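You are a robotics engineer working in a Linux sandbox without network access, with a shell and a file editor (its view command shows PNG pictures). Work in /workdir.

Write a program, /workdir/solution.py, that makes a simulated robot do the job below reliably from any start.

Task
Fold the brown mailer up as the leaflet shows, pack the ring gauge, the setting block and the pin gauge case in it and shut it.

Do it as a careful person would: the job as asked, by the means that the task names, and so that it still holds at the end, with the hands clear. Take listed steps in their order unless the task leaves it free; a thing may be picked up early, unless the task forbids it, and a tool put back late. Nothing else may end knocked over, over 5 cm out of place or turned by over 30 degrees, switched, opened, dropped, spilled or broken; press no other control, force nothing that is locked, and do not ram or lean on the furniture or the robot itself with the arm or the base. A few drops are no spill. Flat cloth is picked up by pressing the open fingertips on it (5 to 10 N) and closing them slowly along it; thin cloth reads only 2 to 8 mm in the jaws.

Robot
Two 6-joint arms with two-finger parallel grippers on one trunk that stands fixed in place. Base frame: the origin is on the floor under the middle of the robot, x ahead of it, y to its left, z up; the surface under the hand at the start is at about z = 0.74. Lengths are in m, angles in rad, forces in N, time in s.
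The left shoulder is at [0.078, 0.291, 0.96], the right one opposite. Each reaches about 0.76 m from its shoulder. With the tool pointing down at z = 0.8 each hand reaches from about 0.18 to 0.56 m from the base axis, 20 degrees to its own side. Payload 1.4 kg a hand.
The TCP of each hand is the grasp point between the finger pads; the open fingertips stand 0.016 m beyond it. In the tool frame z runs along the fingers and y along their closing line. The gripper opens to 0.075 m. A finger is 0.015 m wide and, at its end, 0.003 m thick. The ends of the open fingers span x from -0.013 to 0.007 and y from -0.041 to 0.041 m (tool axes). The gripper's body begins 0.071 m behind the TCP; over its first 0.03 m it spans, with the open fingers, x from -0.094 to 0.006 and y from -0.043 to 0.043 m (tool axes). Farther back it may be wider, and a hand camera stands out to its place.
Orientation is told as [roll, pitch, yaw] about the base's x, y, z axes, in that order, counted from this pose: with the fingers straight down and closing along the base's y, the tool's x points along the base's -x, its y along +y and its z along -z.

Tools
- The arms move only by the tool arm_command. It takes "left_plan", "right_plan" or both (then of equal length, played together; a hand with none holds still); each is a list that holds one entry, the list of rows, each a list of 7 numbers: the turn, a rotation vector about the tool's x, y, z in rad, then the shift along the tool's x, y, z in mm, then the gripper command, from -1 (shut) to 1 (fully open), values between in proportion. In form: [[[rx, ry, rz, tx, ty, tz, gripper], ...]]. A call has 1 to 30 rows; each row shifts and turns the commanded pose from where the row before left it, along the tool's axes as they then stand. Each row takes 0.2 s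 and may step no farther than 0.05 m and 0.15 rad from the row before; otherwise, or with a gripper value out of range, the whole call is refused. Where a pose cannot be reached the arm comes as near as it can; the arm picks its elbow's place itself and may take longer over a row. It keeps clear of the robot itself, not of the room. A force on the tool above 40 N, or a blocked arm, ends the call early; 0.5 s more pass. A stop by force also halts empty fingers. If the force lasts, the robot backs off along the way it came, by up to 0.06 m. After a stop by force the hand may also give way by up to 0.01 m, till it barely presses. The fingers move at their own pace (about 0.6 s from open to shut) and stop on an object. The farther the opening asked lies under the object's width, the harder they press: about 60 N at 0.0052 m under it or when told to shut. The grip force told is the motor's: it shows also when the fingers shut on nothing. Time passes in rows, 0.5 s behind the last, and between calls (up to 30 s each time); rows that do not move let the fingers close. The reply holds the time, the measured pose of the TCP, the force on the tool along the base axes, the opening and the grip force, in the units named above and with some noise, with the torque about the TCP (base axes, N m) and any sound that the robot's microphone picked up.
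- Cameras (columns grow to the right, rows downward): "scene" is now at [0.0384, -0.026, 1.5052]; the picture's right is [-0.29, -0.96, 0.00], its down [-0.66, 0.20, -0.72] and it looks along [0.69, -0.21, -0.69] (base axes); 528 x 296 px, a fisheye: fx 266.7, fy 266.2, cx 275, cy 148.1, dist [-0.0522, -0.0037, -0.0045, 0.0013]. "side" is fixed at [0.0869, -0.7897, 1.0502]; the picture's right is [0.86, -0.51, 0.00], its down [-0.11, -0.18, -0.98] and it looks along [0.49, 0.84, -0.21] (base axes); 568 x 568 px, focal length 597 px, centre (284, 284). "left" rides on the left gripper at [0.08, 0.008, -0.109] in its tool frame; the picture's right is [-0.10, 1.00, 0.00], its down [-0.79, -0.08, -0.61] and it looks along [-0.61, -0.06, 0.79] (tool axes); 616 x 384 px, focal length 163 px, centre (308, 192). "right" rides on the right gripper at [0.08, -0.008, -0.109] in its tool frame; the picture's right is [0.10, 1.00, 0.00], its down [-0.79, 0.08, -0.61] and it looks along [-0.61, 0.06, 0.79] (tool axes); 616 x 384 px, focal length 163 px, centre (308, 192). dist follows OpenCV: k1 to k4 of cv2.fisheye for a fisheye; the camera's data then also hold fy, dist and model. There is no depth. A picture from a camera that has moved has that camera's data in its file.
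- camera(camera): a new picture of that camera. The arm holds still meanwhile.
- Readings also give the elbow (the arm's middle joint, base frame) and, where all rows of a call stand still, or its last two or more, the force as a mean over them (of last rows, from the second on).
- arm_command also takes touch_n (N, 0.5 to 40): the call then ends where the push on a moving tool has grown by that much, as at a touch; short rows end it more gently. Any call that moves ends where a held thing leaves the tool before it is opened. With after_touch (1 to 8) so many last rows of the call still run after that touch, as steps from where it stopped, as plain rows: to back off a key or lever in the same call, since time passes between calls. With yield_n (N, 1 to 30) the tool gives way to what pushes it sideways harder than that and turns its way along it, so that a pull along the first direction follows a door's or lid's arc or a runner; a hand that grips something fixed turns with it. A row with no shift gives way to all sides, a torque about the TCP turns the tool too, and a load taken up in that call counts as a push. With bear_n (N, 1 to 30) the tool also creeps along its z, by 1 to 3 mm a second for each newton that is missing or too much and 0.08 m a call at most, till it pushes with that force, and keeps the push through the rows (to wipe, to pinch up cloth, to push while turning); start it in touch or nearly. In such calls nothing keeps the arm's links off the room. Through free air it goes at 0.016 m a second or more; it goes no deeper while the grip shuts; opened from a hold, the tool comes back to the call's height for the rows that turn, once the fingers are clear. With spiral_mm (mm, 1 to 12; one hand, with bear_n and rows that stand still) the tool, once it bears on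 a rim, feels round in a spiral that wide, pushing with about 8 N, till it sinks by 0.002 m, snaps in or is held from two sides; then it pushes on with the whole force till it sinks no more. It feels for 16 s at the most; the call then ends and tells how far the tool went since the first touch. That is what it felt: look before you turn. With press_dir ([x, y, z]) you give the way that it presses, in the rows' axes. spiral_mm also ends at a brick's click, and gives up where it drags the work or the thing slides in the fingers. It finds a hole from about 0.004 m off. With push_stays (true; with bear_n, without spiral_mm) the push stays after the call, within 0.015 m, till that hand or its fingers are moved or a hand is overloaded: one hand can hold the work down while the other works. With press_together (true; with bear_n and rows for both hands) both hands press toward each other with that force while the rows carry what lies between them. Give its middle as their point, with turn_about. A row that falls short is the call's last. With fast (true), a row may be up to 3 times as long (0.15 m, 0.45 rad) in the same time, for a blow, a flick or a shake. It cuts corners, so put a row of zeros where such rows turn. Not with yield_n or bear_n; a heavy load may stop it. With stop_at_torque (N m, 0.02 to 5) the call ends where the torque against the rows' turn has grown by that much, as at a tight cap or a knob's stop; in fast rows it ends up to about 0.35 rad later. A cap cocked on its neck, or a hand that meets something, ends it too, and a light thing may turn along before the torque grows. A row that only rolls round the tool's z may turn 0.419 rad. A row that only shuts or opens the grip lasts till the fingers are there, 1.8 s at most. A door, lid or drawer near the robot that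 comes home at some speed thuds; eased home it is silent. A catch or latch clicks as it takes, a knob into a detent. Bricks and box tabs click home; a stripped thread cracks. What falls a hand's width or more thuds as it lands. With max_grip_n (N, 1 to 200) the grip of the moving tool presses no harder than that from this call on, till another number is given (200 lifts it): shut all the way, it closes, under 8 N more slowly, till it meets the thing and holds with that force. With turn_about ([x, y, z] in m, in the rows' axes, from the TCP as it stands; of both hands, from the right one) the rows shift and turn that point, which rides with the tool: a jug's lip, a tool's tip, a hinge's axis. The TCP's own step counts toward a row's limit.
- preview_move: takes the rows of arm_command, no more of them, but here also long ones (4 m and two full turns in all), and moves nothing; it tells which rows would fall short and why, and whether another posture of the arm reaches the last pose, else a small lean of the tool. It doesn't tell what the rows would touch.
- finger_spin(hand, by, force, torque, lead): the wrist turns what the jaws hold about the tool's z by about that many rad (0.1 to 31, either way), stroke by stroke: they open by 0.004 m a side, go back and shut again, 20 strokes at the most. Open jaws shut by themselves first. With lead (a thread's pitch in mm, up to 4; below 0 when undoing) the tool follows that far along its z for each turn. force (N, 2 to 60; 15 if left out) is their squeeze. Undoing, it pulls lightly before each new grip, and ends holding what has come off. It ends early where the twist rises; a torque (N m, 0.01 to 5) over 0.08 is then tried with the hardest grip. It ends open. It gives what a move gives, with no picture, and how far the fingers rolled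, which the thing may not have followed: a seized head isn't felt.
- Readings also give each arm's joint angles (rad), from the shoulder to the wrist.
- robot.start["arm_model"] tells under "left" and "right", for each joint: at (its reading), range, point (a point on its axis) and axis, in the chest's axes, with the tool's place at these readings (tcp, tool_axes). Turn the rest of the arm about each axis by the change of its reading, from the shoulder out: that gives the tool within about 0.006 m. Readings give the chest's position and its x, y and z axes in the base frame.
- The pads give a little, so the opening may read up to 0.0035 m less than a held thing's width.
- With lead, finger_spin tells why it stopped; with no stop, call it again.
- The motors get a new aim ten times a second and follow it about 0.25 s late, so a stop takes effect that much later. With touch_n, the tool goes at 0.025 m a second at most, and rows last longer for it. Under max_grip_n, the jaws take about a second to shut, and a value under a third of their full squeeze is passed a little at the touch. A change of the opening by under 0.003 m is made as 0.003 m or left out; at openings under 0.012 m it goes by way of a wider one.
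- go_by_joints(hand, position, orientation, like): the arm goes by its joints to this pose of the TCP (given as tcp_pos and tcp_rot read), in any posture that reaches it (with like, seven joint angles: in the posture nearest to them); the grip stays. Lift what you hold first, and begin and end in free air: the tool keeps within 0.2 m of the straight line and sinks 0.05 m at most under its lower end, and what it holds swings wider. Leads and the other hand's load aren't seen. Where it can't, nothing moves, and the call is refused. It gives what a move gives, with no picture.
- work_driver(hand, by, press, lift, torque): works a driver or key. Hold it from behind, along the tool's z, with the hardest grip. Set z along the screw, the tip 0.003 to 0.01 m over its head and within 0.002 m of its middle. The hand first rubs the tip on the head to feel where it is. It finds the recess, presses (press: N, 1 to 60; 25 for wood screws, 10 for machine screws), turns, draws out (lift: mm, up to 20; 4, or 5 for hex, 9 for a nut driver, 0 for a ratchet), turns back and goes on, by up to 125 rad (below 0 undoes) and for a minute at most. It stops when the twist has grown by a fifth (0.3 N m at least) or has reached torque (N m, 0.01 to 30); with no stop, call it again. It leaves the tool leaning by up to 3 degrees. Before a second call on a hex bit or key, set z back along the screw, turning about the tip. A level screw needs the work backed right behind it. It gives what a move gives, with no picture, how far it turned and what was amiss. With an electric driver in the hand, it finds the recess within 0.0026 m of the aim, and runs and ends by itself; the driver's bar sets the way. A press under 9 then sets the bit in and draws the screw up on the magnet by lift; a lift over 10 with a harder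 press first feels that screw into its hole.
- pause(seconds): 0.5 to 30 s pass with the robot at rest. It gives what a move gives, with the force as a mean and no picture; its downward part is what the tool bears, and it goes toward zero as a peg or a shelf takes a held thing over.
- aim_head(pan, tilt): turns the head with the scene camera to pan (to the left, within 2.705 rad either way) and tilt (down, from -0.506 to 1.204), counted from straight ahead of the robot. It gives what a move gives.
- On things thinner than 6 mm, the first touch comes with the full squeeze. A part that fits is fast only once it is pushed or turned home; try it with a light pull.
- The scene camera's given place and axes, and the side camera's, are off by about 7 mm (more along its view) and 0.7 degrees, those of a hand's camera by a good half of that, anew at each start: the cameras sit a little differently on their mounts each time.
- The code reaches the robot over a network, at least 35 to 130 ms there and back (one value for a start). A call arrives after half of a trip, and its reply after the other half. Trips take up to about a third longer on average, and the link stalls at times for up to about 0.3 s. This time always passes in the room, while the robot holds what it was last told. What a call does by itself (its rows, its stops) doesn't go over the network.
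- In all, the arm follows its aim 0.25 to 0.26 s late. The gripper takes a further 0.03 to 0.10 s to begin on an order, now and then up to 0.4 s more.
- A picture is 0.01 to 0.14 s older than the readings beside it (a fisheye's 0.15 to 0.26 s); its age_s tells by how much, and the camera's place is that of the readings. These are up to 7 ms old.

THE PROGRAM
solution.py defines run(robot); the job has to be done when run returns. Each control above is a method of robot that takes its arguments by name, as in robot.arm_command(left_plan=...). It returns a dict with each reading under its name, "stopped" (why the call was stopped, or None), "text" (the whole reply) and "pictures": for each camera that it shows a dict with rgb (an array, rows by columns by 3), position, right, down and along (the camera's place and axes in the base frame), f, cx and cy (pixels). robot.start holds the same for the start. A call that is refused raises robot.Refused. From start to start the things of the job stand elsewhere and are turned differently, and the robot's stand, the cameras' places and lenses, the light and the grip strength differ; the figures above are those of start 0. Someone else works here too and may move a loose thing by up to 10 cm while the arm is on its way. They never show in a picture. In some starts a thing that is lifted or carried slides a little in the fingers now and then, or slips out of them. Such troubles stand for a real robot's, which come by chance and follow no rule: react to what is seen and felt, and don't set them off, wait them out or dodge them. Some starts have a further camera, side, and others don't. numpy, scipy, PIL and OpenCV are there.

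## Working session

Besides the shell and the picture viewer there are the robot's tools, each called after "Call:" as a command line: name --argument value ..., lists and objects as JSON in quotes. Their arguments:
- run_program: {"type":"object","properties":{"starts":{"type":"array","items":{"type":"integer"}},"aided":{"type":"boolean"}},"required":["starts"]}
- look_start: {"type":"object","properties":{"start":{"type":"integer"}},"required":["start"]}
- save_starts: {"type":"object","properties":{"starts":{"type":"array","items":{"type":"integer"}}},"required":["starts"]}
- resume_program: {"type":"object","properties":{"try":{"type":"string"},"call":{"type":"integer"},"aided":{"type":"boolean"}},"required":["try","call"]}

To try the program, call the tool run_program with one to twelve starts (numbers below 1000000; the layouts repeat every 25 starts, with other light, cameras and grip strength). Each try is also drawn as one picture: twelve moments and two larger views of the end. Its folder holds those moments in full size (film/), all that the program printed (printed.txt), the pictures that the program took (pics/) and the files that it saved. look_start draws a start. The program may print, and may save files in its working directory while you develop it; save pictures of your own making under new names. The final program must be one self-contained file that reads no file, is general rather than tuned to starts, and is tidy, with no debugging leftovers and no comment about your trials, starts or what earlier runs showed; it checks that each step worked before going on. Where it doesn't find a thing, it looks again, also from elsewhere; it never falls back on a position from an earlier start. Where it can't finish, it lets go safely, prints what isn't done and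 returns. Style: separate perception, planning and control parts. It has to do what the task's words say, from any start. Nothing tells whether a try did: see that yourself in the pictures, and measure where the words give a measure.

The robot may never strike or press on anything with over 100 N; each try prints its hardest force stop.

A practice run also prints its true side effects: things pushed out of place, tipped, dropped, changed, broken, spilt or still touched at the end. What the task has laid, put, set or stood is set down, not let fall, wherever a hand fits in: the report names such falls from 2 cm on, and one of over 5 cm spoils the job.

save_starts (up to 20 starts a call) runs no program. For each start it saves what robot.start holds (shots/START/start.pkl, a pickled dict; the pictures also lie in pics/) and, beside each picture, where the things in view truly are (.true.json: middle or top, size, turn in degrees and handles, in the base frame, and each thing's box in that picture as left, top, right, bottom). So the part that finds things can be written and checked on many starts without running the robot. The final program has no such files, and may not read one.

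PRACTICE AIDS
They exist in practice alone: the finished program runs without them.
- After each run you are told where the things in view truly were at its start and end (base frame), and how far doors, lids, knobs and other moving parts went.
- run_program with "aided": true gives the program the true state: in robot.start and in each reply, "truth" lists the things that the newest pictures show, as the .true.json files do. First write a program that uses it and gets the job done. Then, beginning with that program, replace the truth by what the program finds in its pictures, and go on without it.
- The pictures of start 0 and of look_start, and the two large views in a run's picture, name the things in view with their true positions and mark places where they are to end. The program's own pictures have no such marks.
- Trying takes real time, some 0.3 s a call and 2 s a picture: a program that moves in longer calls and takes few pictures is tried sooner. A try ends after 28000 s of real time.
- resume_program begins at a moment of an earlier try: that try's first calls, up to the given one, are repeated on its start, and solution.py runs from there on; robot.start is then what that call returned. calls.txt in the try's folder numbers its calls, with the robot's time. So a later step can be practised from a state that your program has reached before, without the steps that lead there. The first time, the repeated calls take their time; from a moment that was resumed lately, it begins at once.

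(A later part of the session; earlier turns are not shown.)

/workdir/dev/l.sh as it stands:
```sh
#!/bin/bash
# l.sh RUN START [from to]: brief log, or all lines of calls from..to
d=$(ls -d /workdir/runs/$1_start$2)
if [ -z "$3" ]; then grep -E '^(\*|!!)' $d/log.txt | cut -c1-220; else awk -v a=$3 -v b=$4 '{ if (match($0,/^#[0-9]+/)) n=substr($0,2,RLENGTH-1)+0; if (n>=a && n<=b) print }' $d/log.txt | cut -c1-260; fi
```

```bash
cd /workdir && dev/l.sh 110 39 | head -24; dev/l.sh 110 39 288 316
```

```text
* == find the mailer (resume at 0; 0 s real)
* blank (439 19 -7) bench (308 796 -570 585) places (343 0 0) (378 0 0) offsets (1 -2 2 -4 0 3) (0 -1 1 -1 2 -2)
* == clear the gauges out of the way (resume at 43; 57 s real)
* locate pin gauge case (736 -177 8) err (-2 6 2)
* locate ring gauge (626 310 0) err (-6 -1 -58)
* locate setting block (670 240 11) err (-2 3 3)
* locate setting block (637 418 11) err (10 9 1)
* look #65 1s box (439 19 -7) err(2 0 0)
* == raise the back wall (resume at 65; 83 s real)
* look #69 1s box (424 15 -6) err(2 0 0)
* look #71 1s box (402 11 -5) err(2 0 1)
* look #73 1s box (382 8 -4) err(-2 0 0)
* look #75 1s box (361 3 -2) err(-1 0 0)
* look #77 1s box (345 0 -1) err(1 0 0)
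* look #80 1s box (345 0 -1) err(1 0 0)
* look #92 2s box (346 0 -1) err(0 -1 0) Lw=5/5
* look #102 2s box (346 1 -1) err(0 -1 0) Lw=30/30
* look #105 1s box (347 1 -1) err(-1 0 0)
* look #117 2s box (349 1 -3) err(-1 0 1) B=31/32 Lid=1/3? Lw=41/36?
* look #120 1s box (349 1 -3) err(-1 0 1)
* look #131 2s box (349 1 -2) err(-2 1 0) B=55/58? Lid=-1/1? Lw=41/30
* == raise the front wall (resume at 131; 235 s real)
* look #134 1s box (349 2 -2) err(-1 0 0) Lw=41/30
* look #138 1s box (367 1 -2) err(-1 0 0) Lw=41/30?
#288 | l22 (-12 166 85) e(-3 2 -2) F(0 2 -1) w44   >> Lo=12 Lt=55 Li=13 Rt=-1
#289 | l12 (-12 236 63) e(4 -1 4) F(0 -1 -3) w44   >> Lo=0 Lt=24 Li=3
#290 | l12 (0 280 120) e(2 -2 0) F(-2 -2 -1) w70
* look #293 2s box (378 1 -1) err(2 0 0) Lfe=108/92? Lt=10/24 Li=15/3
#294 | l15 (-2 268 18) e(3 -1 2) F(-3 -3 2) w0
#295 | l3 (-2 230 16) e(0 -1 0) F(2 3 -1) w0   >> Lt=25
#296 | l26 (-2 113 102) e(-1 3 -2) F(-3 3 1) w75   >> Lo=90 Lt=36 Li=6
#297 | l12 (-2 85 50) e(-3 9 -5) F(0 -1 3) w66   >> Lbe=89 Lo=88 Lt=78 Li=55
#298 | l17 (6 100 18) e(-7 3 3) F(-3 -1 9) w9   >> Lfe=90 Lbe=90 Lo=90 Lt=70 Li=110 box=(379 1 -1)
#299 | l4 (12 104 21) e(-4 -2 -2) F(-3 0 1) w30   >> Lbe=89 Lo=89 Lt=68 Li=102
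#300 | l7 (38 110 28) e(-2 -6 0) F(2 -1 0) w36   >> Lt=66 Li=103
#301 | l8 (38 110 17) e(0 -4 1) F(1 -1 15) w36   >> Lt=79 Li=91 Rt=0
#302 | l13 (38 110 17) e(0 -9 1) F(0 0 17) w25   >> Lfe=92 Lbe=92 Lo=90 Lt=75 Li=96 Rt=-1
#303 | l7 (38 110 17) e(3 -10 3) F(0 1 1) w8 a(-3 0 -1)   >> Lfe=90 Lbe=90 Lt=67 Li=113 Rt=0 Ri=0 box=(380 -1 -2)
!! #303 ['stopped in row 2 (left hand): the force on the tool passed its limit at 40 N (the readings are from after the stop); the commanded pose is n']
* PRINT Trying again: a move fell short: stopped in row 2 (left hand): the force on the tool passed its limit at 40 N (the readings are from after the stop); the commanded pose is now the measured one
#306 | l6 (41 100 21) e(1 0 0) F(-1 1 0) w75   >> Lfe=89 Lbe=89 Lo=87 Lt=56 Li=79 Ri=1 box=(381 14 -2)
#307 | l10 (14 99 120) e(1 -5 0) F(3 -2 -3) w75   >> B=82 Lbe=85 Lo=65 Lt=40 Li=73 Ro=5 Rt=6 Ri=6 box=(358 24 -1)t19
#308 | r2 (-15 -185 10) e(0 0 0) F(0 -1 0) w75   >> Lbe=84 Ro=6 Ri=5 box=(359 24 -1)t19
#309 | r11 (-14 -216 120) e(3 0 1) F(3 0 -1) w75   >> F=85 Lbe=85 Lid=-18
#310 | l12 (0 240 120) e(-1 -1 -3) F(-3 0 -2) w73   >> B=73 Lo=32 Lt=15 Li=100 box=(311 231 -64)t37
#311 | r5 (0 -240 120) e(-3 0 -3) F(1 -1 -1) w69   >> Lo=31 Li=101
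* look #314 3s box (311 231 -64) err(-132 -88 82) B=82/73 Lfe=108/89 Lbe=97/85 Lo=58/31 Lt=99/15 Li=90/101
#315 | l13 (20 135 10) e(63 -30 91) F(3 0 -1) w72 a(-5 -9 3) | r13 (20 -135 10) e(13 -58 90) F(-2 -2 0) w14 a(2 0 -10)   >> F=87 B=51 Lbe=84 Lo=8 Lt=-4 Li=104 Lid=-21 box=(248 304 -80)t84
!! #315 ["left hand out of reach, approached as far as the arm can: row 8 (row 8: the arm would meet the robot's body; short by 0.018 m and 0.017 rad)"]
* PRINT Trying again: a move fell short: out of reach
```

```bash
cd /workdir && dev/l.sh 110 39 46 66; dev/l.sh 110 31 | grep -v look | head -30; grep -h -A1 "l7 (199 82 22)" runs/1[01]*/log.txt runs/9*/log.txt | grep -v '^--' | cut -c1-130 | head -60
```

```text
#46 | l1 (-108 316 265) e(0 1 0) F(-1 0 0) w0 | r1 (-24 -369 265) e(0 0 -1) F(-2 1 -2) w0
* locate ring gauge (626 310 0) err (-6 -1 -58)
#48 | l1 (-108 316 265) e(0 1 0) F(0 0 0) w0 | r1 (-24 -369 265) e(0 0 -1) F(-2 1 -2) w0
* locate setting block (670 240 11) err (-2 3 3)
#50 | l14 (183 241 60) e(-1 0 -2) F(-6 0 2) w58
#52 | l4 (200 247 34) e(-1 -1 -1) F(-5 0 1) w58
#53 | l3 (211 251 15) e(-1 -1 -1) F(-4 0 2) w58
#54 | l1 (211 251 10) e(1 -1 0) F(-2 0 1) w58
#55 | l9 (211 251 22) e(-3 0 -9) F(6 -1 -4) w28   >> setting=(668 238 1 -172 2)
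#56 | l14 (130 410 44) e(-13 -5 -16) F(2 0 -3) w28 a(-1 3 0)   >> setting=(601 403 18 -168 3) ring=(611 399 0 48 0)
#57 | l2 (130 410 29) e(-6 -3 -4) F(-1 0 1) w28   >> setting=(608 405 17 -168 1)
#58 | l2 (135 412 17) e(3 1 8) F(-3 -2 2) w28   >> setting=(624 408 16 -168 1)
#59 | l2 (135 412 12) e(5 2 12) F(-6 0 7) w28   >> setting=(627 408 16 -169 0)
#60 | l8 (141 414 25) e(2 1 3) F(-2 -1 0) w52   >> setting=(627 409 16 -169 0)
#61 | l11 (141 414 130) e(0 0 -2) F(-1 0 -2) w52
#62 | l10 (-108 316 265) e(0 2 3) F(1 1 -1) w0 | r10 (-24 -369 265) e(1 -1 0) F(-1 0 -1) w0
* locate setting block (637 418 11) err (10 9 1)
#64 | l14 (0 240 120) e(-1 0 -1) F(-5 0 -1) w70 | r14 (0 -240 120) e(-3 0 -5) F(-1 -1 0) w70
* look #65 1s box (439 19 -7) err(2 0 0)
* == raise the back wall (resume at 65; 83 s real)
#66 | l9 (0 135 10) e(-3 0 -2) F(0 0 2) w0 | r9 (0 -135 10) e(-4 0 -1) F(1 0 1) w0
* == find the mailer (resume at 0; 0 s real)
* blank (410 23 -14) bench (248 732 -582 534) places (335 0 0) (375 0 0) offsets (1 -1 2 -1 1 2) (0 -1 2 0 0 4)
* == clear the gauges out of the way (resume at 43; 54 s real)
* locate pin gauge case (373 -513 33) err (4 2 1)
* locate ring gauge (488 340 0) err (-1 1 -88)
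* locate setting block (216 396 90) err (-371 232 67)
* == raise the back wall (resume at 51; 62 s real)
* == raise the front wall (resume at 109; 196 s real)
* == crease the back wall (resume at 153; 275 s real)
* == fold the left ears in (resume at 167; 323 s real)
* == fold the right ears in (resume at 189; 392 s real)
* == stand the back wall upright (resume at 216; 474 s real)
* == bend the lid out of the way (resume at 235; 523 s real)
* == lock the left side wall (resume at 246; 561 s real)
!! #275 ['heard: click, click']
* == lock the right side wall (resume at 281; 670 s real)
!! #303 ['heard: click, click']
* == pack the setting block (resume at 312; 801 s real)
* locate setting block (214 396 94) err (-378 237 60)
* locate setting block (216 385 96) err (-376 226 62)
* locate setting block (225 390 94) err (-367 231 60)
* locate setting block (225 387 92) err (-367 228 58)
* locate setting block (216 385 99) err (-376 226 65)
* locate setting block (215 389 94) err (-377 230 60)
* PRINT Could not pack the setting block: the setting block could not be packed
* end 345 F=89 Lfe=90 Lbe=90 Lo=90 Lt=90 Li=90 Rfe=90 Rbe=90 Ro=90 Rt=94 Ri=86 Rw=-0 B=89 Lid=-19 Lw=3 T=-0
#123 | l7 (199 82 22) e(1 10 -4) F(3 5 -2) w0   >> B=4 Lw=51 box=(306 2 -2)
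#124 | l30 (86 70 135) e(-2 6 -7) F(5 2 -2) w0   >> B=82 Lid=6 Lw=25 box=(307 2 -3)
#107 | l7 (199 82 22) e(0 9 -6) F(3 5 -2) w0   >> B=4 Lw=51 Lid=1 box=(237 -4 -2)
#108 | l30 (86 70 135) e(-2 5 -7) F(4 2 -1) w0   >> B=81 Lw=25 Lid=6 box=(237 -5 -3)
#118 | l7 (199 82 22) e(5 9 0) F(0 4 1) w0   >> B=5 Lid=1 Lw=50 box=(312 -67 -1)
#119 | l30 (86 70 135) e(-3 6 -6) F(6 1 -2) w0   >> B=81 Lid=6 Lw=24 box=(312 -68 -2)
#108 | l7 (199 82 22) e(3 7 -3) F(6 5 -3) w0   >> B=4 Lw=50 Lid=1 box=(337 0 0)
#109 | l30 (86 70 135) e(1 4 -7) F(7 2 -1) w0   >> B=81 Lw=24 Lid=6 box=(338 -1 -1)
#96 | l7 (199 82 22) e(0 9 -4) F(5 5 -4) w0   >> B=4 Lid=1 Lw=50 box=(333 1 -2)
#97 | l30 (86 70 135) e(115 20 -115) F(1 0 0) w0 a(4 -4 9)   >> F=1 B=1 Lw=34 box=(333 -3 -9)
#124 | l7 (199 82 22) e(0 23 -9) F(0 0 -1) w0   >> Lw=32 box=(333 -5 -5)
!! #124 ['stopped in row 5 (right hand): the force on the tool passed its limit at 40 N (the readings are from after the stop); th
#149 | l7 (199 82 22) e(1 10 -5) F(3 4 -2) w0   >> B=4 Lid=1 Lw=50 box=(333 1 -1)
#150 | l30 (86 70 135) e(-1 5 -6) F(4 2 -1) w0   >> B=80 Lid=6 Lw=26 box=(334 1 -2)
#98 | l7 (199 82 22) e(1 9 -5) F(5 4 -3) w0   >> B=4 Lw=50 Lid=1
#99 | l30 (86 70 135) e(0 6 -6) F(6 2 -2) w0   >> B=79 Lw=24 Lid=6 box=(338 1 0)
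#88 | l7 (199 82 22) e(1 9 -6) F(-2 4 0) w0   >> B=5 Lid=1 Lw=51
#89 | l30 (86 70 135) e(7 15 -8) F(6 7 0) w0   >> B=77 Lid=6 Lw=30 box=(338 -1 -3)
#110 | l7 (199 82 22) e(1 9 -4) F(-1 5 -1) w0   >> Lw=51 B=4 Lid=1 box=(308 3 -1)
#111 | l30 (86 70 135) e(-2 4 -5) F(4 1 -1) w0   >> Lw=25 B=81 Lid=6 box=(309 2 -2)
#110 | l7 (199 82 22) e(0 10 -7) F(6 5 -3) w0   >> B=5 Lid=1 Lw=50
#111 | l30 (86 70 135) e(6 17 -12) F(5 7 -1) w0 a(3 0 2)   >> B=80 Lid=6 Lw=31 box=(349 1 -3)grep: runs/9*/log.txt: No such file or directory
```

```bash
cd /workdir && cat dev/rep.py; cat dev/py.sh; cat dev/sheet.py | head -30; ls runs/110_start31 runs/110_start31/pics | head -50; cat src/c_see.py
```

```text
import glob,pickle,time,sys,numpy as np
for _f in sorted(glob.glob('/workdir/src/[a-d]_*.py')): exec(compile(open(_f).read(),_f,'exec'))
def ints(v): return '(' + ' '.join('%.0f' % (x + 0.0) for x in np.round(v) + 0.0) + ')'
def dec(v):
    if isinstance(v, tuple) and len(v) == 3 and isinstance(v[0], str) and v[0] == '@': return globals()[v[1]](*[dec(x) for x in v[2]])
    if isinstance(v, dict): return {k: dec(x) for k, x in v.items()}
    if isinstance(v, (list, tuple)): return type(v)(dec(x) for x in v)
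    return v
class Run:
    def __init__(s,name):
        d=pickle.load(open(f'/workdir/runs/{name}/looks.pkl','rb')); s.pics=d['pics']; s.looks=dec(d['looks']); s.cal=Calibration(); s.cal.__dict__.update(dec(d['cal']))
    def picture(s,p): return s.cal.correct(Picture(p['cam'],p['pic'],p['reply']))
    def pictures(s,l): return [s.picture(p) for p in s.pics[l['first']:l['last']]]
#!/bin/bash
cd /workdir/dev; PYTHONPATH=/workdir/dev:$PYTHONPATH python3 "$@"
"""sheet.py RUN START cam first last [x0 y0 x1 y1 scale cols]: contact sheet of the pictures of calls first..last"""
import sys,pickle,numpy as np,cv2
from PIL import Image
a=sys.argv; P=[p for p in pickle.load(open(f'/workdir/runs/{a[1]}_start{a[2]}/looks.pkl','rb'))['pics'] if p['cam'] in a[3].split(',') and int(a[4])<=p['n']<=int(a[5])]
x0,y0,x1,y1,sc,cols=[float(v) for v in a[6:12]] if len(a)>6 else (0,0,616,384,1,3)
ims=[]
for p in P:
    im=np.zeros((600,700,3),np.uint8); r=np.asarray(p['pic']['rgb']); im[:r.shape[0],:r.shape[1]]=r
    im=cv2.resize(im[int(y0):int(y1),int(x0):int(x1)],None,fx=sc,fy=sc,interpolation=cv2.INTER_CUBIC); cv2.putText(im,'%d %s'%(p['n'],p['cam']),(4,16),0,0.5,(255,255,0)); ims.append(im)
cols=int(min(cols,len(ims)))
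while len(ims)%cols: ims.append(ims[0]*0)
Image.fromarray(np.vstack([np.hstack(ims[i:i+cols]) for i in range(0,len(ims),cols)])).save('/tmp/a.png')
runs/110_start31:
calls.txt
film
film.png
log.txt
looks.pkl
marks.pkl
pics
printed.txt
solution.py

runs/110_start31/pics:
000_left.json
000_left.png
000_right.json
000_right.png
000_scene.json
000_scene.png
000_side.json
000_side.png
003_scene.json
003_scene.png
005_left.json
005_left.png
008_left.json
008_left.png
010_left.json
010_left.png
013_left.json
013_left.png
015_left.json
015_left.png
018_left.json
018_left.png
020_left.json
020_left.png
022_left.json
022_left.png
025_left.json
025_left.png
029_right.json
029_right.png
031_right.json
031_right.png
034_right.json
034_right.png
036_right.json
036_right.png
039_right.json
039_right.png


# ----------------------------------------------------------------------------------------------------------------
# Perception: pictures
# ----------------------------------------------------------------------------------------------------------------

TABLE_TINT = vec(-0.255, -0.215)        # log(red / green) and log(green / blue), counted from those of the card
GREY_TINT = vec(-0.18, -0.245)


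class Picture:
    """One picture, with its camera's lens and pose in the table frame and the robot's readings."""

    def __init__(self, camera, data, reply):
        self.camera, self.reply = camera, reply
        self.told = self.frame = Frame(to_table(data['position']), np.c_[data['right'], data['down'], data['along']])
        self.focal, self.centre = vec(data['f'], data.get('fy', data['f'])), vec(data['cx'], data['cy']) - 0.5
        self.fisheye = np.array(data['dist']) if data.get('model') == 'fisheye' else None
        logs = np.log(cv2.GaussianBlur(np.asarray(data['rgb'], np.float32), (0, 0), 0.6) + 4)
        self.light = logs.mean(2)
        self.tint = logs[..., :2] - logs[..., 1:]
        self.robot = [(flat_frame(0, 0, 0), BEAM)]

    def card_tint(self):
        red, blue = np.moveaxis(self.tint, -1, 0)
        brown = (red > 0.07) & (red < 0.28) & (blue > 0.18) & (blue < 0.42) & (self.light > 4.2)
        if brown.sum() < 500:
            raise Trouble(f'the {self.camera} camera shows no brown card')
        return np.median(self.tint[brown], 0)

    def brownness(self):
        """1 on card and 0 on the table or anything grey."""
        return 1 - self.tint.sum(2) / TABLE_TINT.sum()

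    def bend(self, angle):
        return angle * np.polyval([*self.fisheye[::-1], 1], angle ** 2)

    def project(self, points, frame=None):
        local = (frame or self.frame).local(points)
        if self.fisheye is None:
            return self.centre + self.focal * local[..., :2] / np.maximum(local[..., 2:], 1)
        off = np.linalg.norm(local[..., :2], axis=-1, keepdims=True) + 1e-9
        return self.centre + self.focal * local[..., :2] / off * self.bend(np.arctan2(off, local[..., 2:]))

    def rays(self, pixels):
        flat = (pixels - self.centre) / self.focal
        if self.fisheye is not None:
            off, angles = np.linalg.norm(flat, axis=-1, keepdims=True) + 1e-9, np.linspace(0, 1.4, 281)
            flat = flat / off * np.tan(np.interp(off, self.bend(angles), angles))
        rays = np.concatenate([flat, np.ones_like(flat[..., :1])], -1) @ self.frame.R.T
        return rays / np.linalg.norm(rays, axis=-1, keepdims=True)

    def nearness(self, frame, solid, rays):
        """One over the distance at which rays (3 by n) meet a solid; 0 where they miss it."""
        room = -(solid.planes[:, :3] @ frame.local(self.frame.p) + solid.planes[:, 3]) + 1e-6
        limits = (solid.planes[:, :3] @ frame.R.T / room[:, None]).astype(np.float32)
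        enter = (limits[room < 0] @ rays).min(0, initial=1)
        return enter * (enter > (limits[room > 0] @ rays).max(0, initial=0))

    def robot_nearness(self, rays):
        return np.max([self.nearness(frame, solid, rays) for frame, solid in self.robot], 0)

    def shows(self, points):
        """Which points lie in the picture and not behind the robot."""
        offsets = points.reshape(-1, 3) - self.frame.p
        pixels = self.project(points.reshape(-1, 3))
        inside = ((pixels > 2) & (pixels < np.array(self.light.shape[::-1]) - 3)).all(1)
        rays = offsets / np.linalg.norm(offsets, axis=1, keepdims=True)
        clear = self.robot_nearness(rays.T.astype(np.float32)) == 0
        return (inside & clear & (offsets @ self.frame.R[:, 2] > 20)).reshape(points.shape[:-1])

    def sample(self, image, pixels):
        return map_coordinates(image, [pixels[..., 1], pixels[..., 0]], order=1, mode='nearest')

    def from_above(self, points):
        """Tint, brightness and visibility at a grid of points."""
        pixels = self.project(points)
        tint = np.stack([self.sample(self.tint[..., k], pixels) for k in (0, 1)], -1)
        return tint, self.sample(self.light, pixels), self.shows(points)


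def table_grid(x0, x1, y0, y1, spacing, z=0):
    return np.stack(np.broadcast_arrays(np.arange(x0, x1, spacing)[:, None], np.arange(y0, y1, spacing), float(z)), -1)


def best_match(evidence, grid, template, yaws, allowed=True):
    """Slides a template, a function of points in its own frame, over a map; gives the best score and pose."""
    spacing = grid[1, 0, 0] - grid[0, 0, 0]
    found = []
    for yaw in yaws:
        scores = cv2.filter2D(evidence.astype(np.float32), -1, template(yaw, spacing), borderType=cv2.BORDER_CONSTANT)
        scores *= allowed
        found.append((scores.max(), *grid[np.unravel_index(scores.argmax(), scores.shape)][:2], yaw))
    return max(found)[0], vec(*max(found)[1:])


def footprint(distance, reach, rim=0):
    """A template that averages over a shape, less the average over a rim around it."""
    def template(yaw, spacing):
        half = spacing * int(reach / spacing)
        outside = distance(table_grid(-half, half + 1, -half, half + 1, spacing, HINGE_Z) @ turn(2, yaw))
        inner, border = outside <= 0, (outside > spacing) & (outside < spacing + rim)
        return (inner / inner.sum() - border / max(border.sum(), 1)).astype(np.float32)
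    return template


# ----------------------------------------------------------------------------------------------------------------
# Perception: the flat blank, and the calibration of cameras and arms against it
# ----------------------------------------------------------------------------------------------------------------

def find_blank(picture):
    """The rough pose of the flat blank, or None."""
    grid = table_grid(0, 950, -700, 700, 6)
    tint, _, shown = picture.from_above(grid)
    evidence = shown * np.clip(1 - np.linalg.norm(tint, axis=-1) / 0.16, -1, 1)
    score, pose = best_match(evidence, grid, footprint(blank_distance, 345), np.arange(-90, 91, 3))
    return flat_frame(*pose) if score > 0.3 else None


def outline_offsets(picture, points, outward, reach):
    """Seeks the card's edge across the expected outline. Gives the pixels found, the search directions, and which
    of them are real edges."""
    pixels = picture.project(points)
    along = picture.project(points + np.cross(outward, [0, 0, 1])) - pixels
    across = along[:, ::-1] * [1, -1] / (np.linalg.norm(along, axis=1, keepdims=True) + 1e-9)
    across *= np.sign(((picture.project(points + outward) - pixels) * across).sum(1, keepdims=True))
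    steps = np.arange(-reach - 2, reach + 2.1, 0.5)
    brown = picture.sample(picture.brownness().clip(0, 1.1), pixels[:, None] + across[:, None] * steps[:, None])
    drop = brown[:, :-6] - brown[:, 6:]
    peak, rows = drop.argmax(1).clip(1, drop.shape[1] - 2), np.arange(len(drop))
    a, b, c = (drop[rows, peak + k] for k in (-1, 0, 1))
    offset = steps[peak + 3] + 0.5 * np.clip(0.5 * (a - c) / (a - 2 * b + c - 1e-9), -1, 1)
    return pixels + across * offset[:, None], across, (b > 0.4) & (b >= np.maximum(a, c))


def camera_from_blank(picture, blank, pivot, doubt):
    """Fits the camera's pose to the outline of the flat blank. The camera is moved with the frame pivot, by about
    doubt (six numbers). Gives that frame's pose on the blank and its covariance, or None."""
    points, outward, mount = blank.point(OUTLINE), OUTWARD @ blank.R.T, pivot.inverse().then(picture.frame)
    shown = picture.shows(points) & picture.shows(points + 8 * outward)
    points, outward, change = points[shown], outward[shown], np.zeros(6)
    for reach in (24, 18, 12, 8, 5, 3, 3) if picture.camera in SIDE else (8, 5, 3, 2, 2):
        pixels, across, real = outline_offsets(picture, points, outward, reach)
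        if real.sum() < 40:
            return None

        def misses(change):
            seen = picture.project(points[real], pivot.then(nudge(change)).then(mount))
            return np.r_[((seen - pixels[real]) * across[real]).sum(1), change / doubt]
        fit = least_squares(misses, change, loss='cauchy', f_scale=max(0.5, reach / 5), x_scale=doubt)
        change = fit.x
        picture.frame = pivot.then(nudge(change)).then(mount)
    if (np.abs(fit.fun[:-6]) < 1).sum() < 0.45 * len(points):
        return None
    return blank.inverse().then(pivot).then(nudge(change)), 4 * np.linalg.inv(fit.jac.T @ fit.jac)


class Calibration:
    """What the readings miss: offsets of the joints, and how each camera sits on its mount."""

    JOINT_SAG, JOINT_DOUBT = vec(0, -0.7, 0.8, -0.6, 0.3, 0), vec(0.6, 1.2, 1.9, 2.9, 1.7, 2.3)
    MOUNT_DOUBT, HEAD_DOUBT = vec(2.6, 2.6, 4, 0.35, 0.35, 0.35), vec(5, 5, 9, 0.45, 0.45, 0.45)
    PLAY = np.diag(vec(1.5, 1.5, 1.5, 0.4, 0.4, 0.4) ** 2)

    def __init__(self):
        self.offsets = {hand: self.JOINT_SAG for hand in SIDE}
        self.mounts = {camera: np.zeros(6) for camera in (*SIDE, 'scene')}
        self.tints = {}
        self.sights = []

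    def forget(self):
        self.sights = []

    def sound(self):
        """Whether enough pictures of both hands have gone into it."""
        return all(sum(picture.camera == hand for picture, _, _ in self.sights) >= 5 for hand in SIDE)

    def carrier(self, picture):
        """The frame that the camera rides on: the hand's TCP, or the head camera's told pose."""
        camera = picture.camera
        if camera not in SIDE:
            return picture.told
        return forward(camera, read_joints(picture.reply, camera) + self.offsets[camera])

    def correct(self, picture):
        """Gives the picture its true camera pose and the robot's outline."""
        camera, reply = picture.camera, picture.reply
        mount = (read_tcp(reply, camera) if camera in SIDE else picture.told).inverse().then(picture.told)
        picture.frame = self.carrier(picture).then(nudge(self.mounts[camera])).then(mount)
        for hand in SIDE:
            q = read_joints(reply, hand) + self.offsets[hand]
            picture.robot += robot_solids(hand, q, 1000 * reply[hand + '_width'], hand != camera)
        if camera not in self.tints:
            self.tints[camera] = picture.card_tint()
        picture.tint -= self.tints[camera]
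        return picture

    def learn(self, picture, blank):
        """Takes in one picture of the flat blank, and gives the blank's pose as all pictures so far tell it."""
        pivot = self.carrier(picture).then(nudge(self.mounts[picture.camera]))
        in_hand = picture.camera in SIDE
        sight = camera_from_blank(picture, blank, pivot, vec(15, 15, 15, 4, 4, 4) if in_hand else self.HEAD_DOUBT * 2)
        if sight is None:
            return blank
        weights = np.linalg.inv(np.linalg.cholesky(sight[1] + self.PLAY * (1 if in_hand else 1e-4)))
        self.sights.append((picture, sight[0], weights))
        usual = np.r_[self.JOINT_SAG, self.JOINT_SAG, np.zeros(18)]
        doubts = np.r_[self.JOINT_DOUBT, self.JOINT_DOUBT, self.MOUNT_DOUBT, self.MOUNT_DOUBT, self.HEAD_DOUBT]

        def misses(values):
            self.offsets = dict(zip(self.offsets, values[:12].reshape(2, 6)))
            self.mounts = dict(zip(self.mounts, values[12:30].reshape(3, 6)))
            found = [(values[:30] - usual) / doubts]
            for picture, seen, weights in self.sights:
                told = self.carrier(picture).then(nudge(self.mounts[picture.camera]))
                error = flat_frame(*values[30:]).then(seen).inverse().then(told)
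                found.append(weights @ np.r_[error.p, np.degrees(cv2.Rodrigues(error.R)[0].ravel())])
            return np.concatenate(found)
        guess = np.concatenate([*self.offsets.values(), *self.mounts.values(), flat_pose(blank)])
        values = least_squares(misses, guess, loss='soft_l1', f_scale=1.5, ftol=1e-4).x
        misses(values)
        return flat_frame(*values[30:])
```

```bash
cd /workdir && dev/py.sh sheet.py 110 31 scene 45 51 0 0 528 296 2 1; cp /tmp/a.png /tmp/a1.png; dev/py.sh sheet.py 110 31 scene,left 312 320 0 0 616 384 1.2 2; ls dev
```

```text
b.sh
cal075.pkl
calfit.py
cam.py
clr.py
dry.py
ed.py
flatfit.py
geo.py
handview.py
hooks.py
kin.py
l.sh
last.sh
layouts.py
load.py
old
opt.py
probe.py
probe_an.py
py.sh
reach.py
rep.py
s.sh
sheet.py
side.py
srch.py
stiff.py
stiff2.py
t_cal.py
t_cal2.py
t_inbox.py
t_items.py
t_refind.py
tabmap.py
x1.py
```

View /tmp/a1.png

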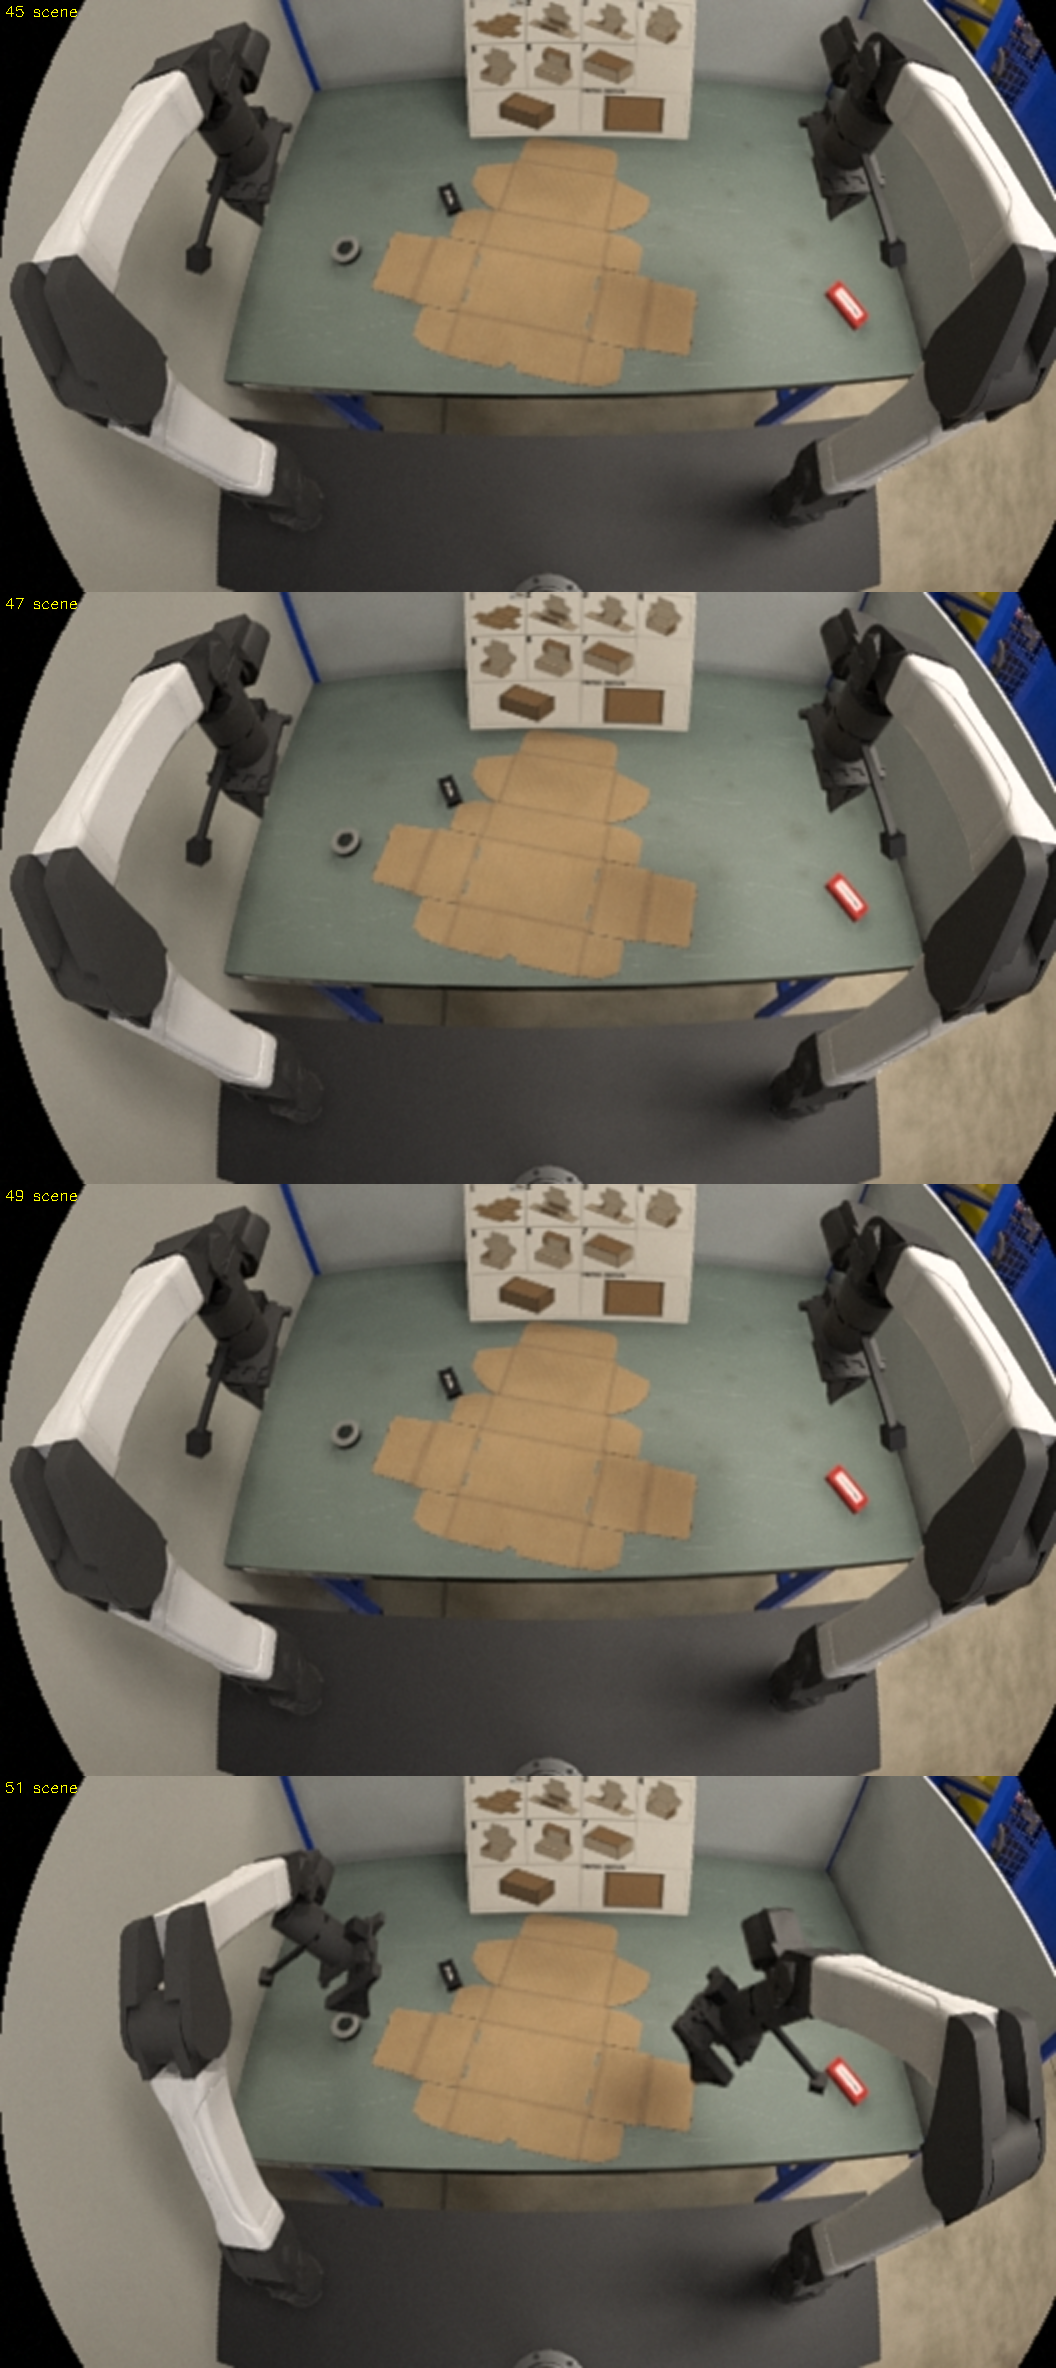

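View /tmp/a.png

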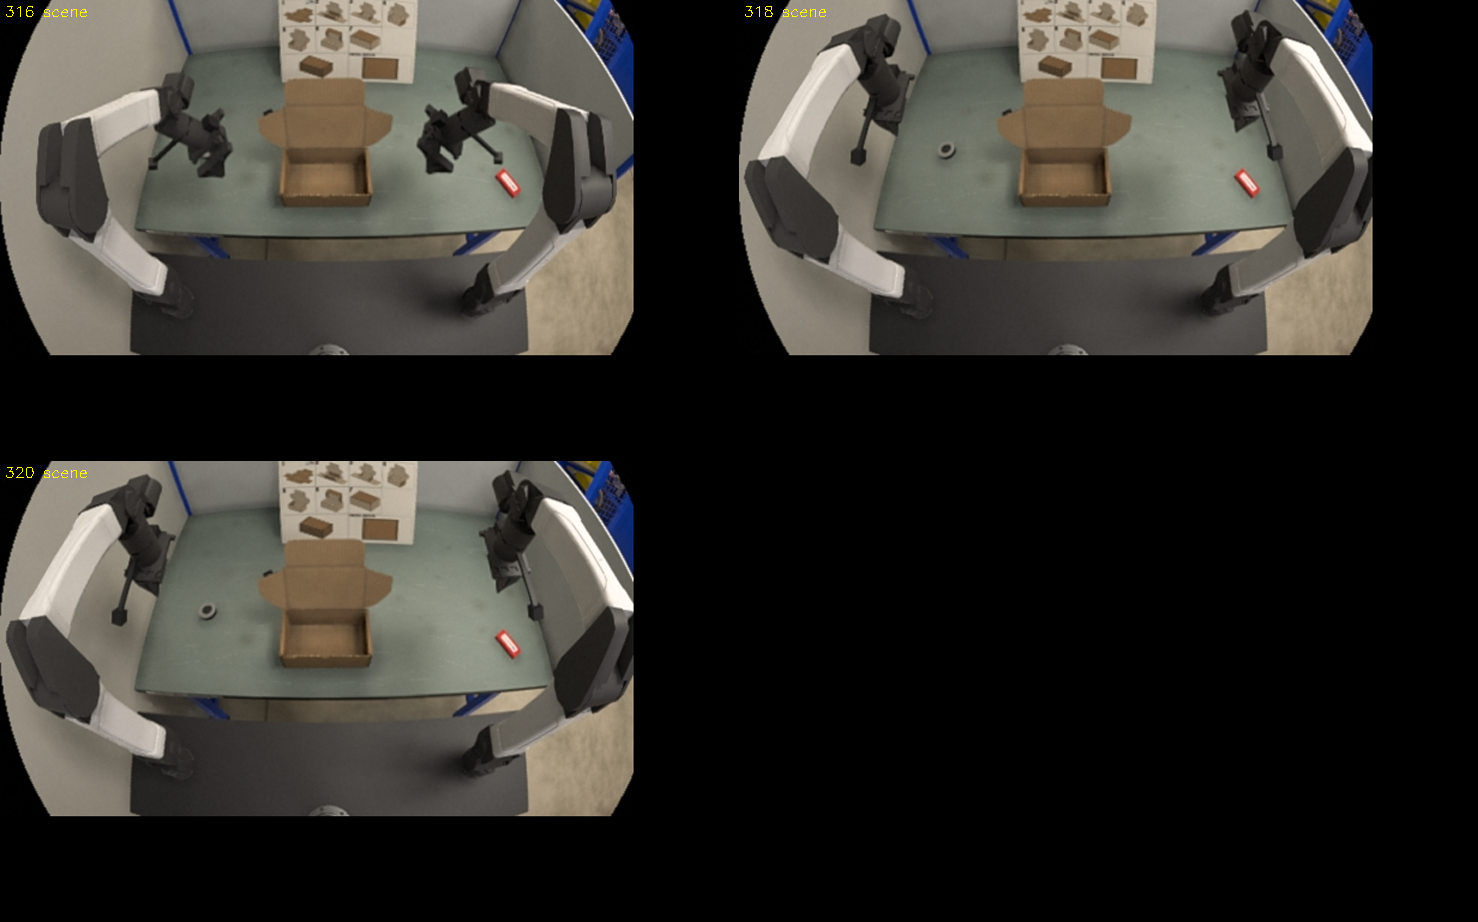

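```bash
cd /workdir && cat dev/t_items.py; cat dev/t_inbox.py; cat dev/ed.py; ls runs | wc -l; ls runs | tail -60 | tr '\n' ' '; ls runs/*/looks.pkl | wc -l; nproc
```

```text
from load import *
np.set_printoptions(precision=0,suppress=True,linewidth=200)
OUT=pickle.load(open('cal075.pkl','rb'))
for k,D in OUT.items():
    L=pickle.load(open(f'/workdir/runs/075_start{k}/log.pkl','rb')); cal=Calibration(); cal.offsets,cal.mounts=D['offsets'],D['mounts']; T=alltruth(L)
    B=flat_frame(*D['blank']); G=B.then(flat_frame(*D['true']).inverse())
    for i in (0,1,2,10):
        l=L[i]; p=cal.correct(Picture(l['cam'],l['pic'],l['reply'])); t0=time.time()
        if i==0: bench=find_bench(p,B); print(k,np.array(bench))
        for n in ('pin gauge case','setting block','ring gauge'):
            t=G.then(flat_frame(T[n]['centre'][0]*1000,T[n]['centre'][1]*1000,T[n]['yaw'])); tp=flat_pose(t)
            if i and (n[0]=='p')!=(i==10): continue
            area=(bench.near+15,bench.far-15,bench.right+15,bench.left-15) if i==0 else (tp[0]-110,tp[0]+110,tp[1]-110,tp[1]+110)
            f=find_gauge(p,n,area)
            if f is None: print(' None',end=''); continue
            p.robot.append((f,Solid.around(GAUGES[n].solid.corners*1.25)))
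            e=flat_pose(f)-tp; e[2]=(e[2]+90)%180-90 if n[0]!='r' else 0; print(' ',e,end='')
        print('' if i in(0,10) else '',end='\n' if i in (0,10) else ' |')
from rep import *
for name,ns in (('106_start18',(373,404)),('106_start5',None)):
    R=Run(name); l=R.looks[-4]; box=flat_frame(*l['pose'])
    for p in R.pics:
        if p['cam']=='scene' or (ns and p['n'] not in ns) or (not ns and not 360<p['n']<402): continue
        P=R.picture(p)
        if abs(box.local(P.frame.p)[1])>120: continue
        ring=box.local(l['items']['ring gauge'].p); out=[]
        for c,r in ((ring,20),(ring+[42,0,0],5),(vec(45,20,0),5),(vec(45,-20,0),5)):
            pts=box.point(np.array([[c[0]+r*cos(a),c[1]+r*sin(a),18 if r>10 else 3] for a in range(-60,61,10)]))
            t,li,sh=P.from_above(pts); out.append('%s %.2f'%(np.median(t,0).round(2),np.median(li)))
        print(name,p['n'],*out,sep=' | ')
def sub(f,a,b,n=1):
    f='/workdir/src/'+f; s=open(f).read(); assert s.count(a)>=1,(f,a); open(f,'w').write(s.replace(a,b) if n==0 else s.replace(a,b,n))
def between(f,a,b,new):
    f='/workdir/src/'+f; s=open(f).read(); i=s.index(a); j=s.index(b,i+1) if b else len(s); open(f,'w').write(s[:i]+new+s[j:])
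P,P2,C,J='d_plan.py','d_plan2.py','e_control.py','f_job.py'
136
075_start13 075_start14 075_start17 075_start18 075_start19 075_start2 075_start24 075_start5 075_start7 076_start0 076_start18 076_start2 077_start0 077_start18 077_start2 078_start0 079_start0 080_start0 081_start0 082_start0 083_start0 084_start0 085_start0 086_start0 087_start0 088_start0 089_start0 090_start0 091_start0 092_start0 092_start2 093_start2 094_start2 095_start0 095_start1 095_start18 095_start5 096_start0 097_start0 098_start0 099_start0 100_start0 101_start0 102_start0 103_start0 104_start0 105_start0 106_start1 106_start18 106_start5 106_start7 107_start7 108_start7 109_start7 110_start28 110_start29 110_start31 110_start33 110_start34 110_start39 50
2
```

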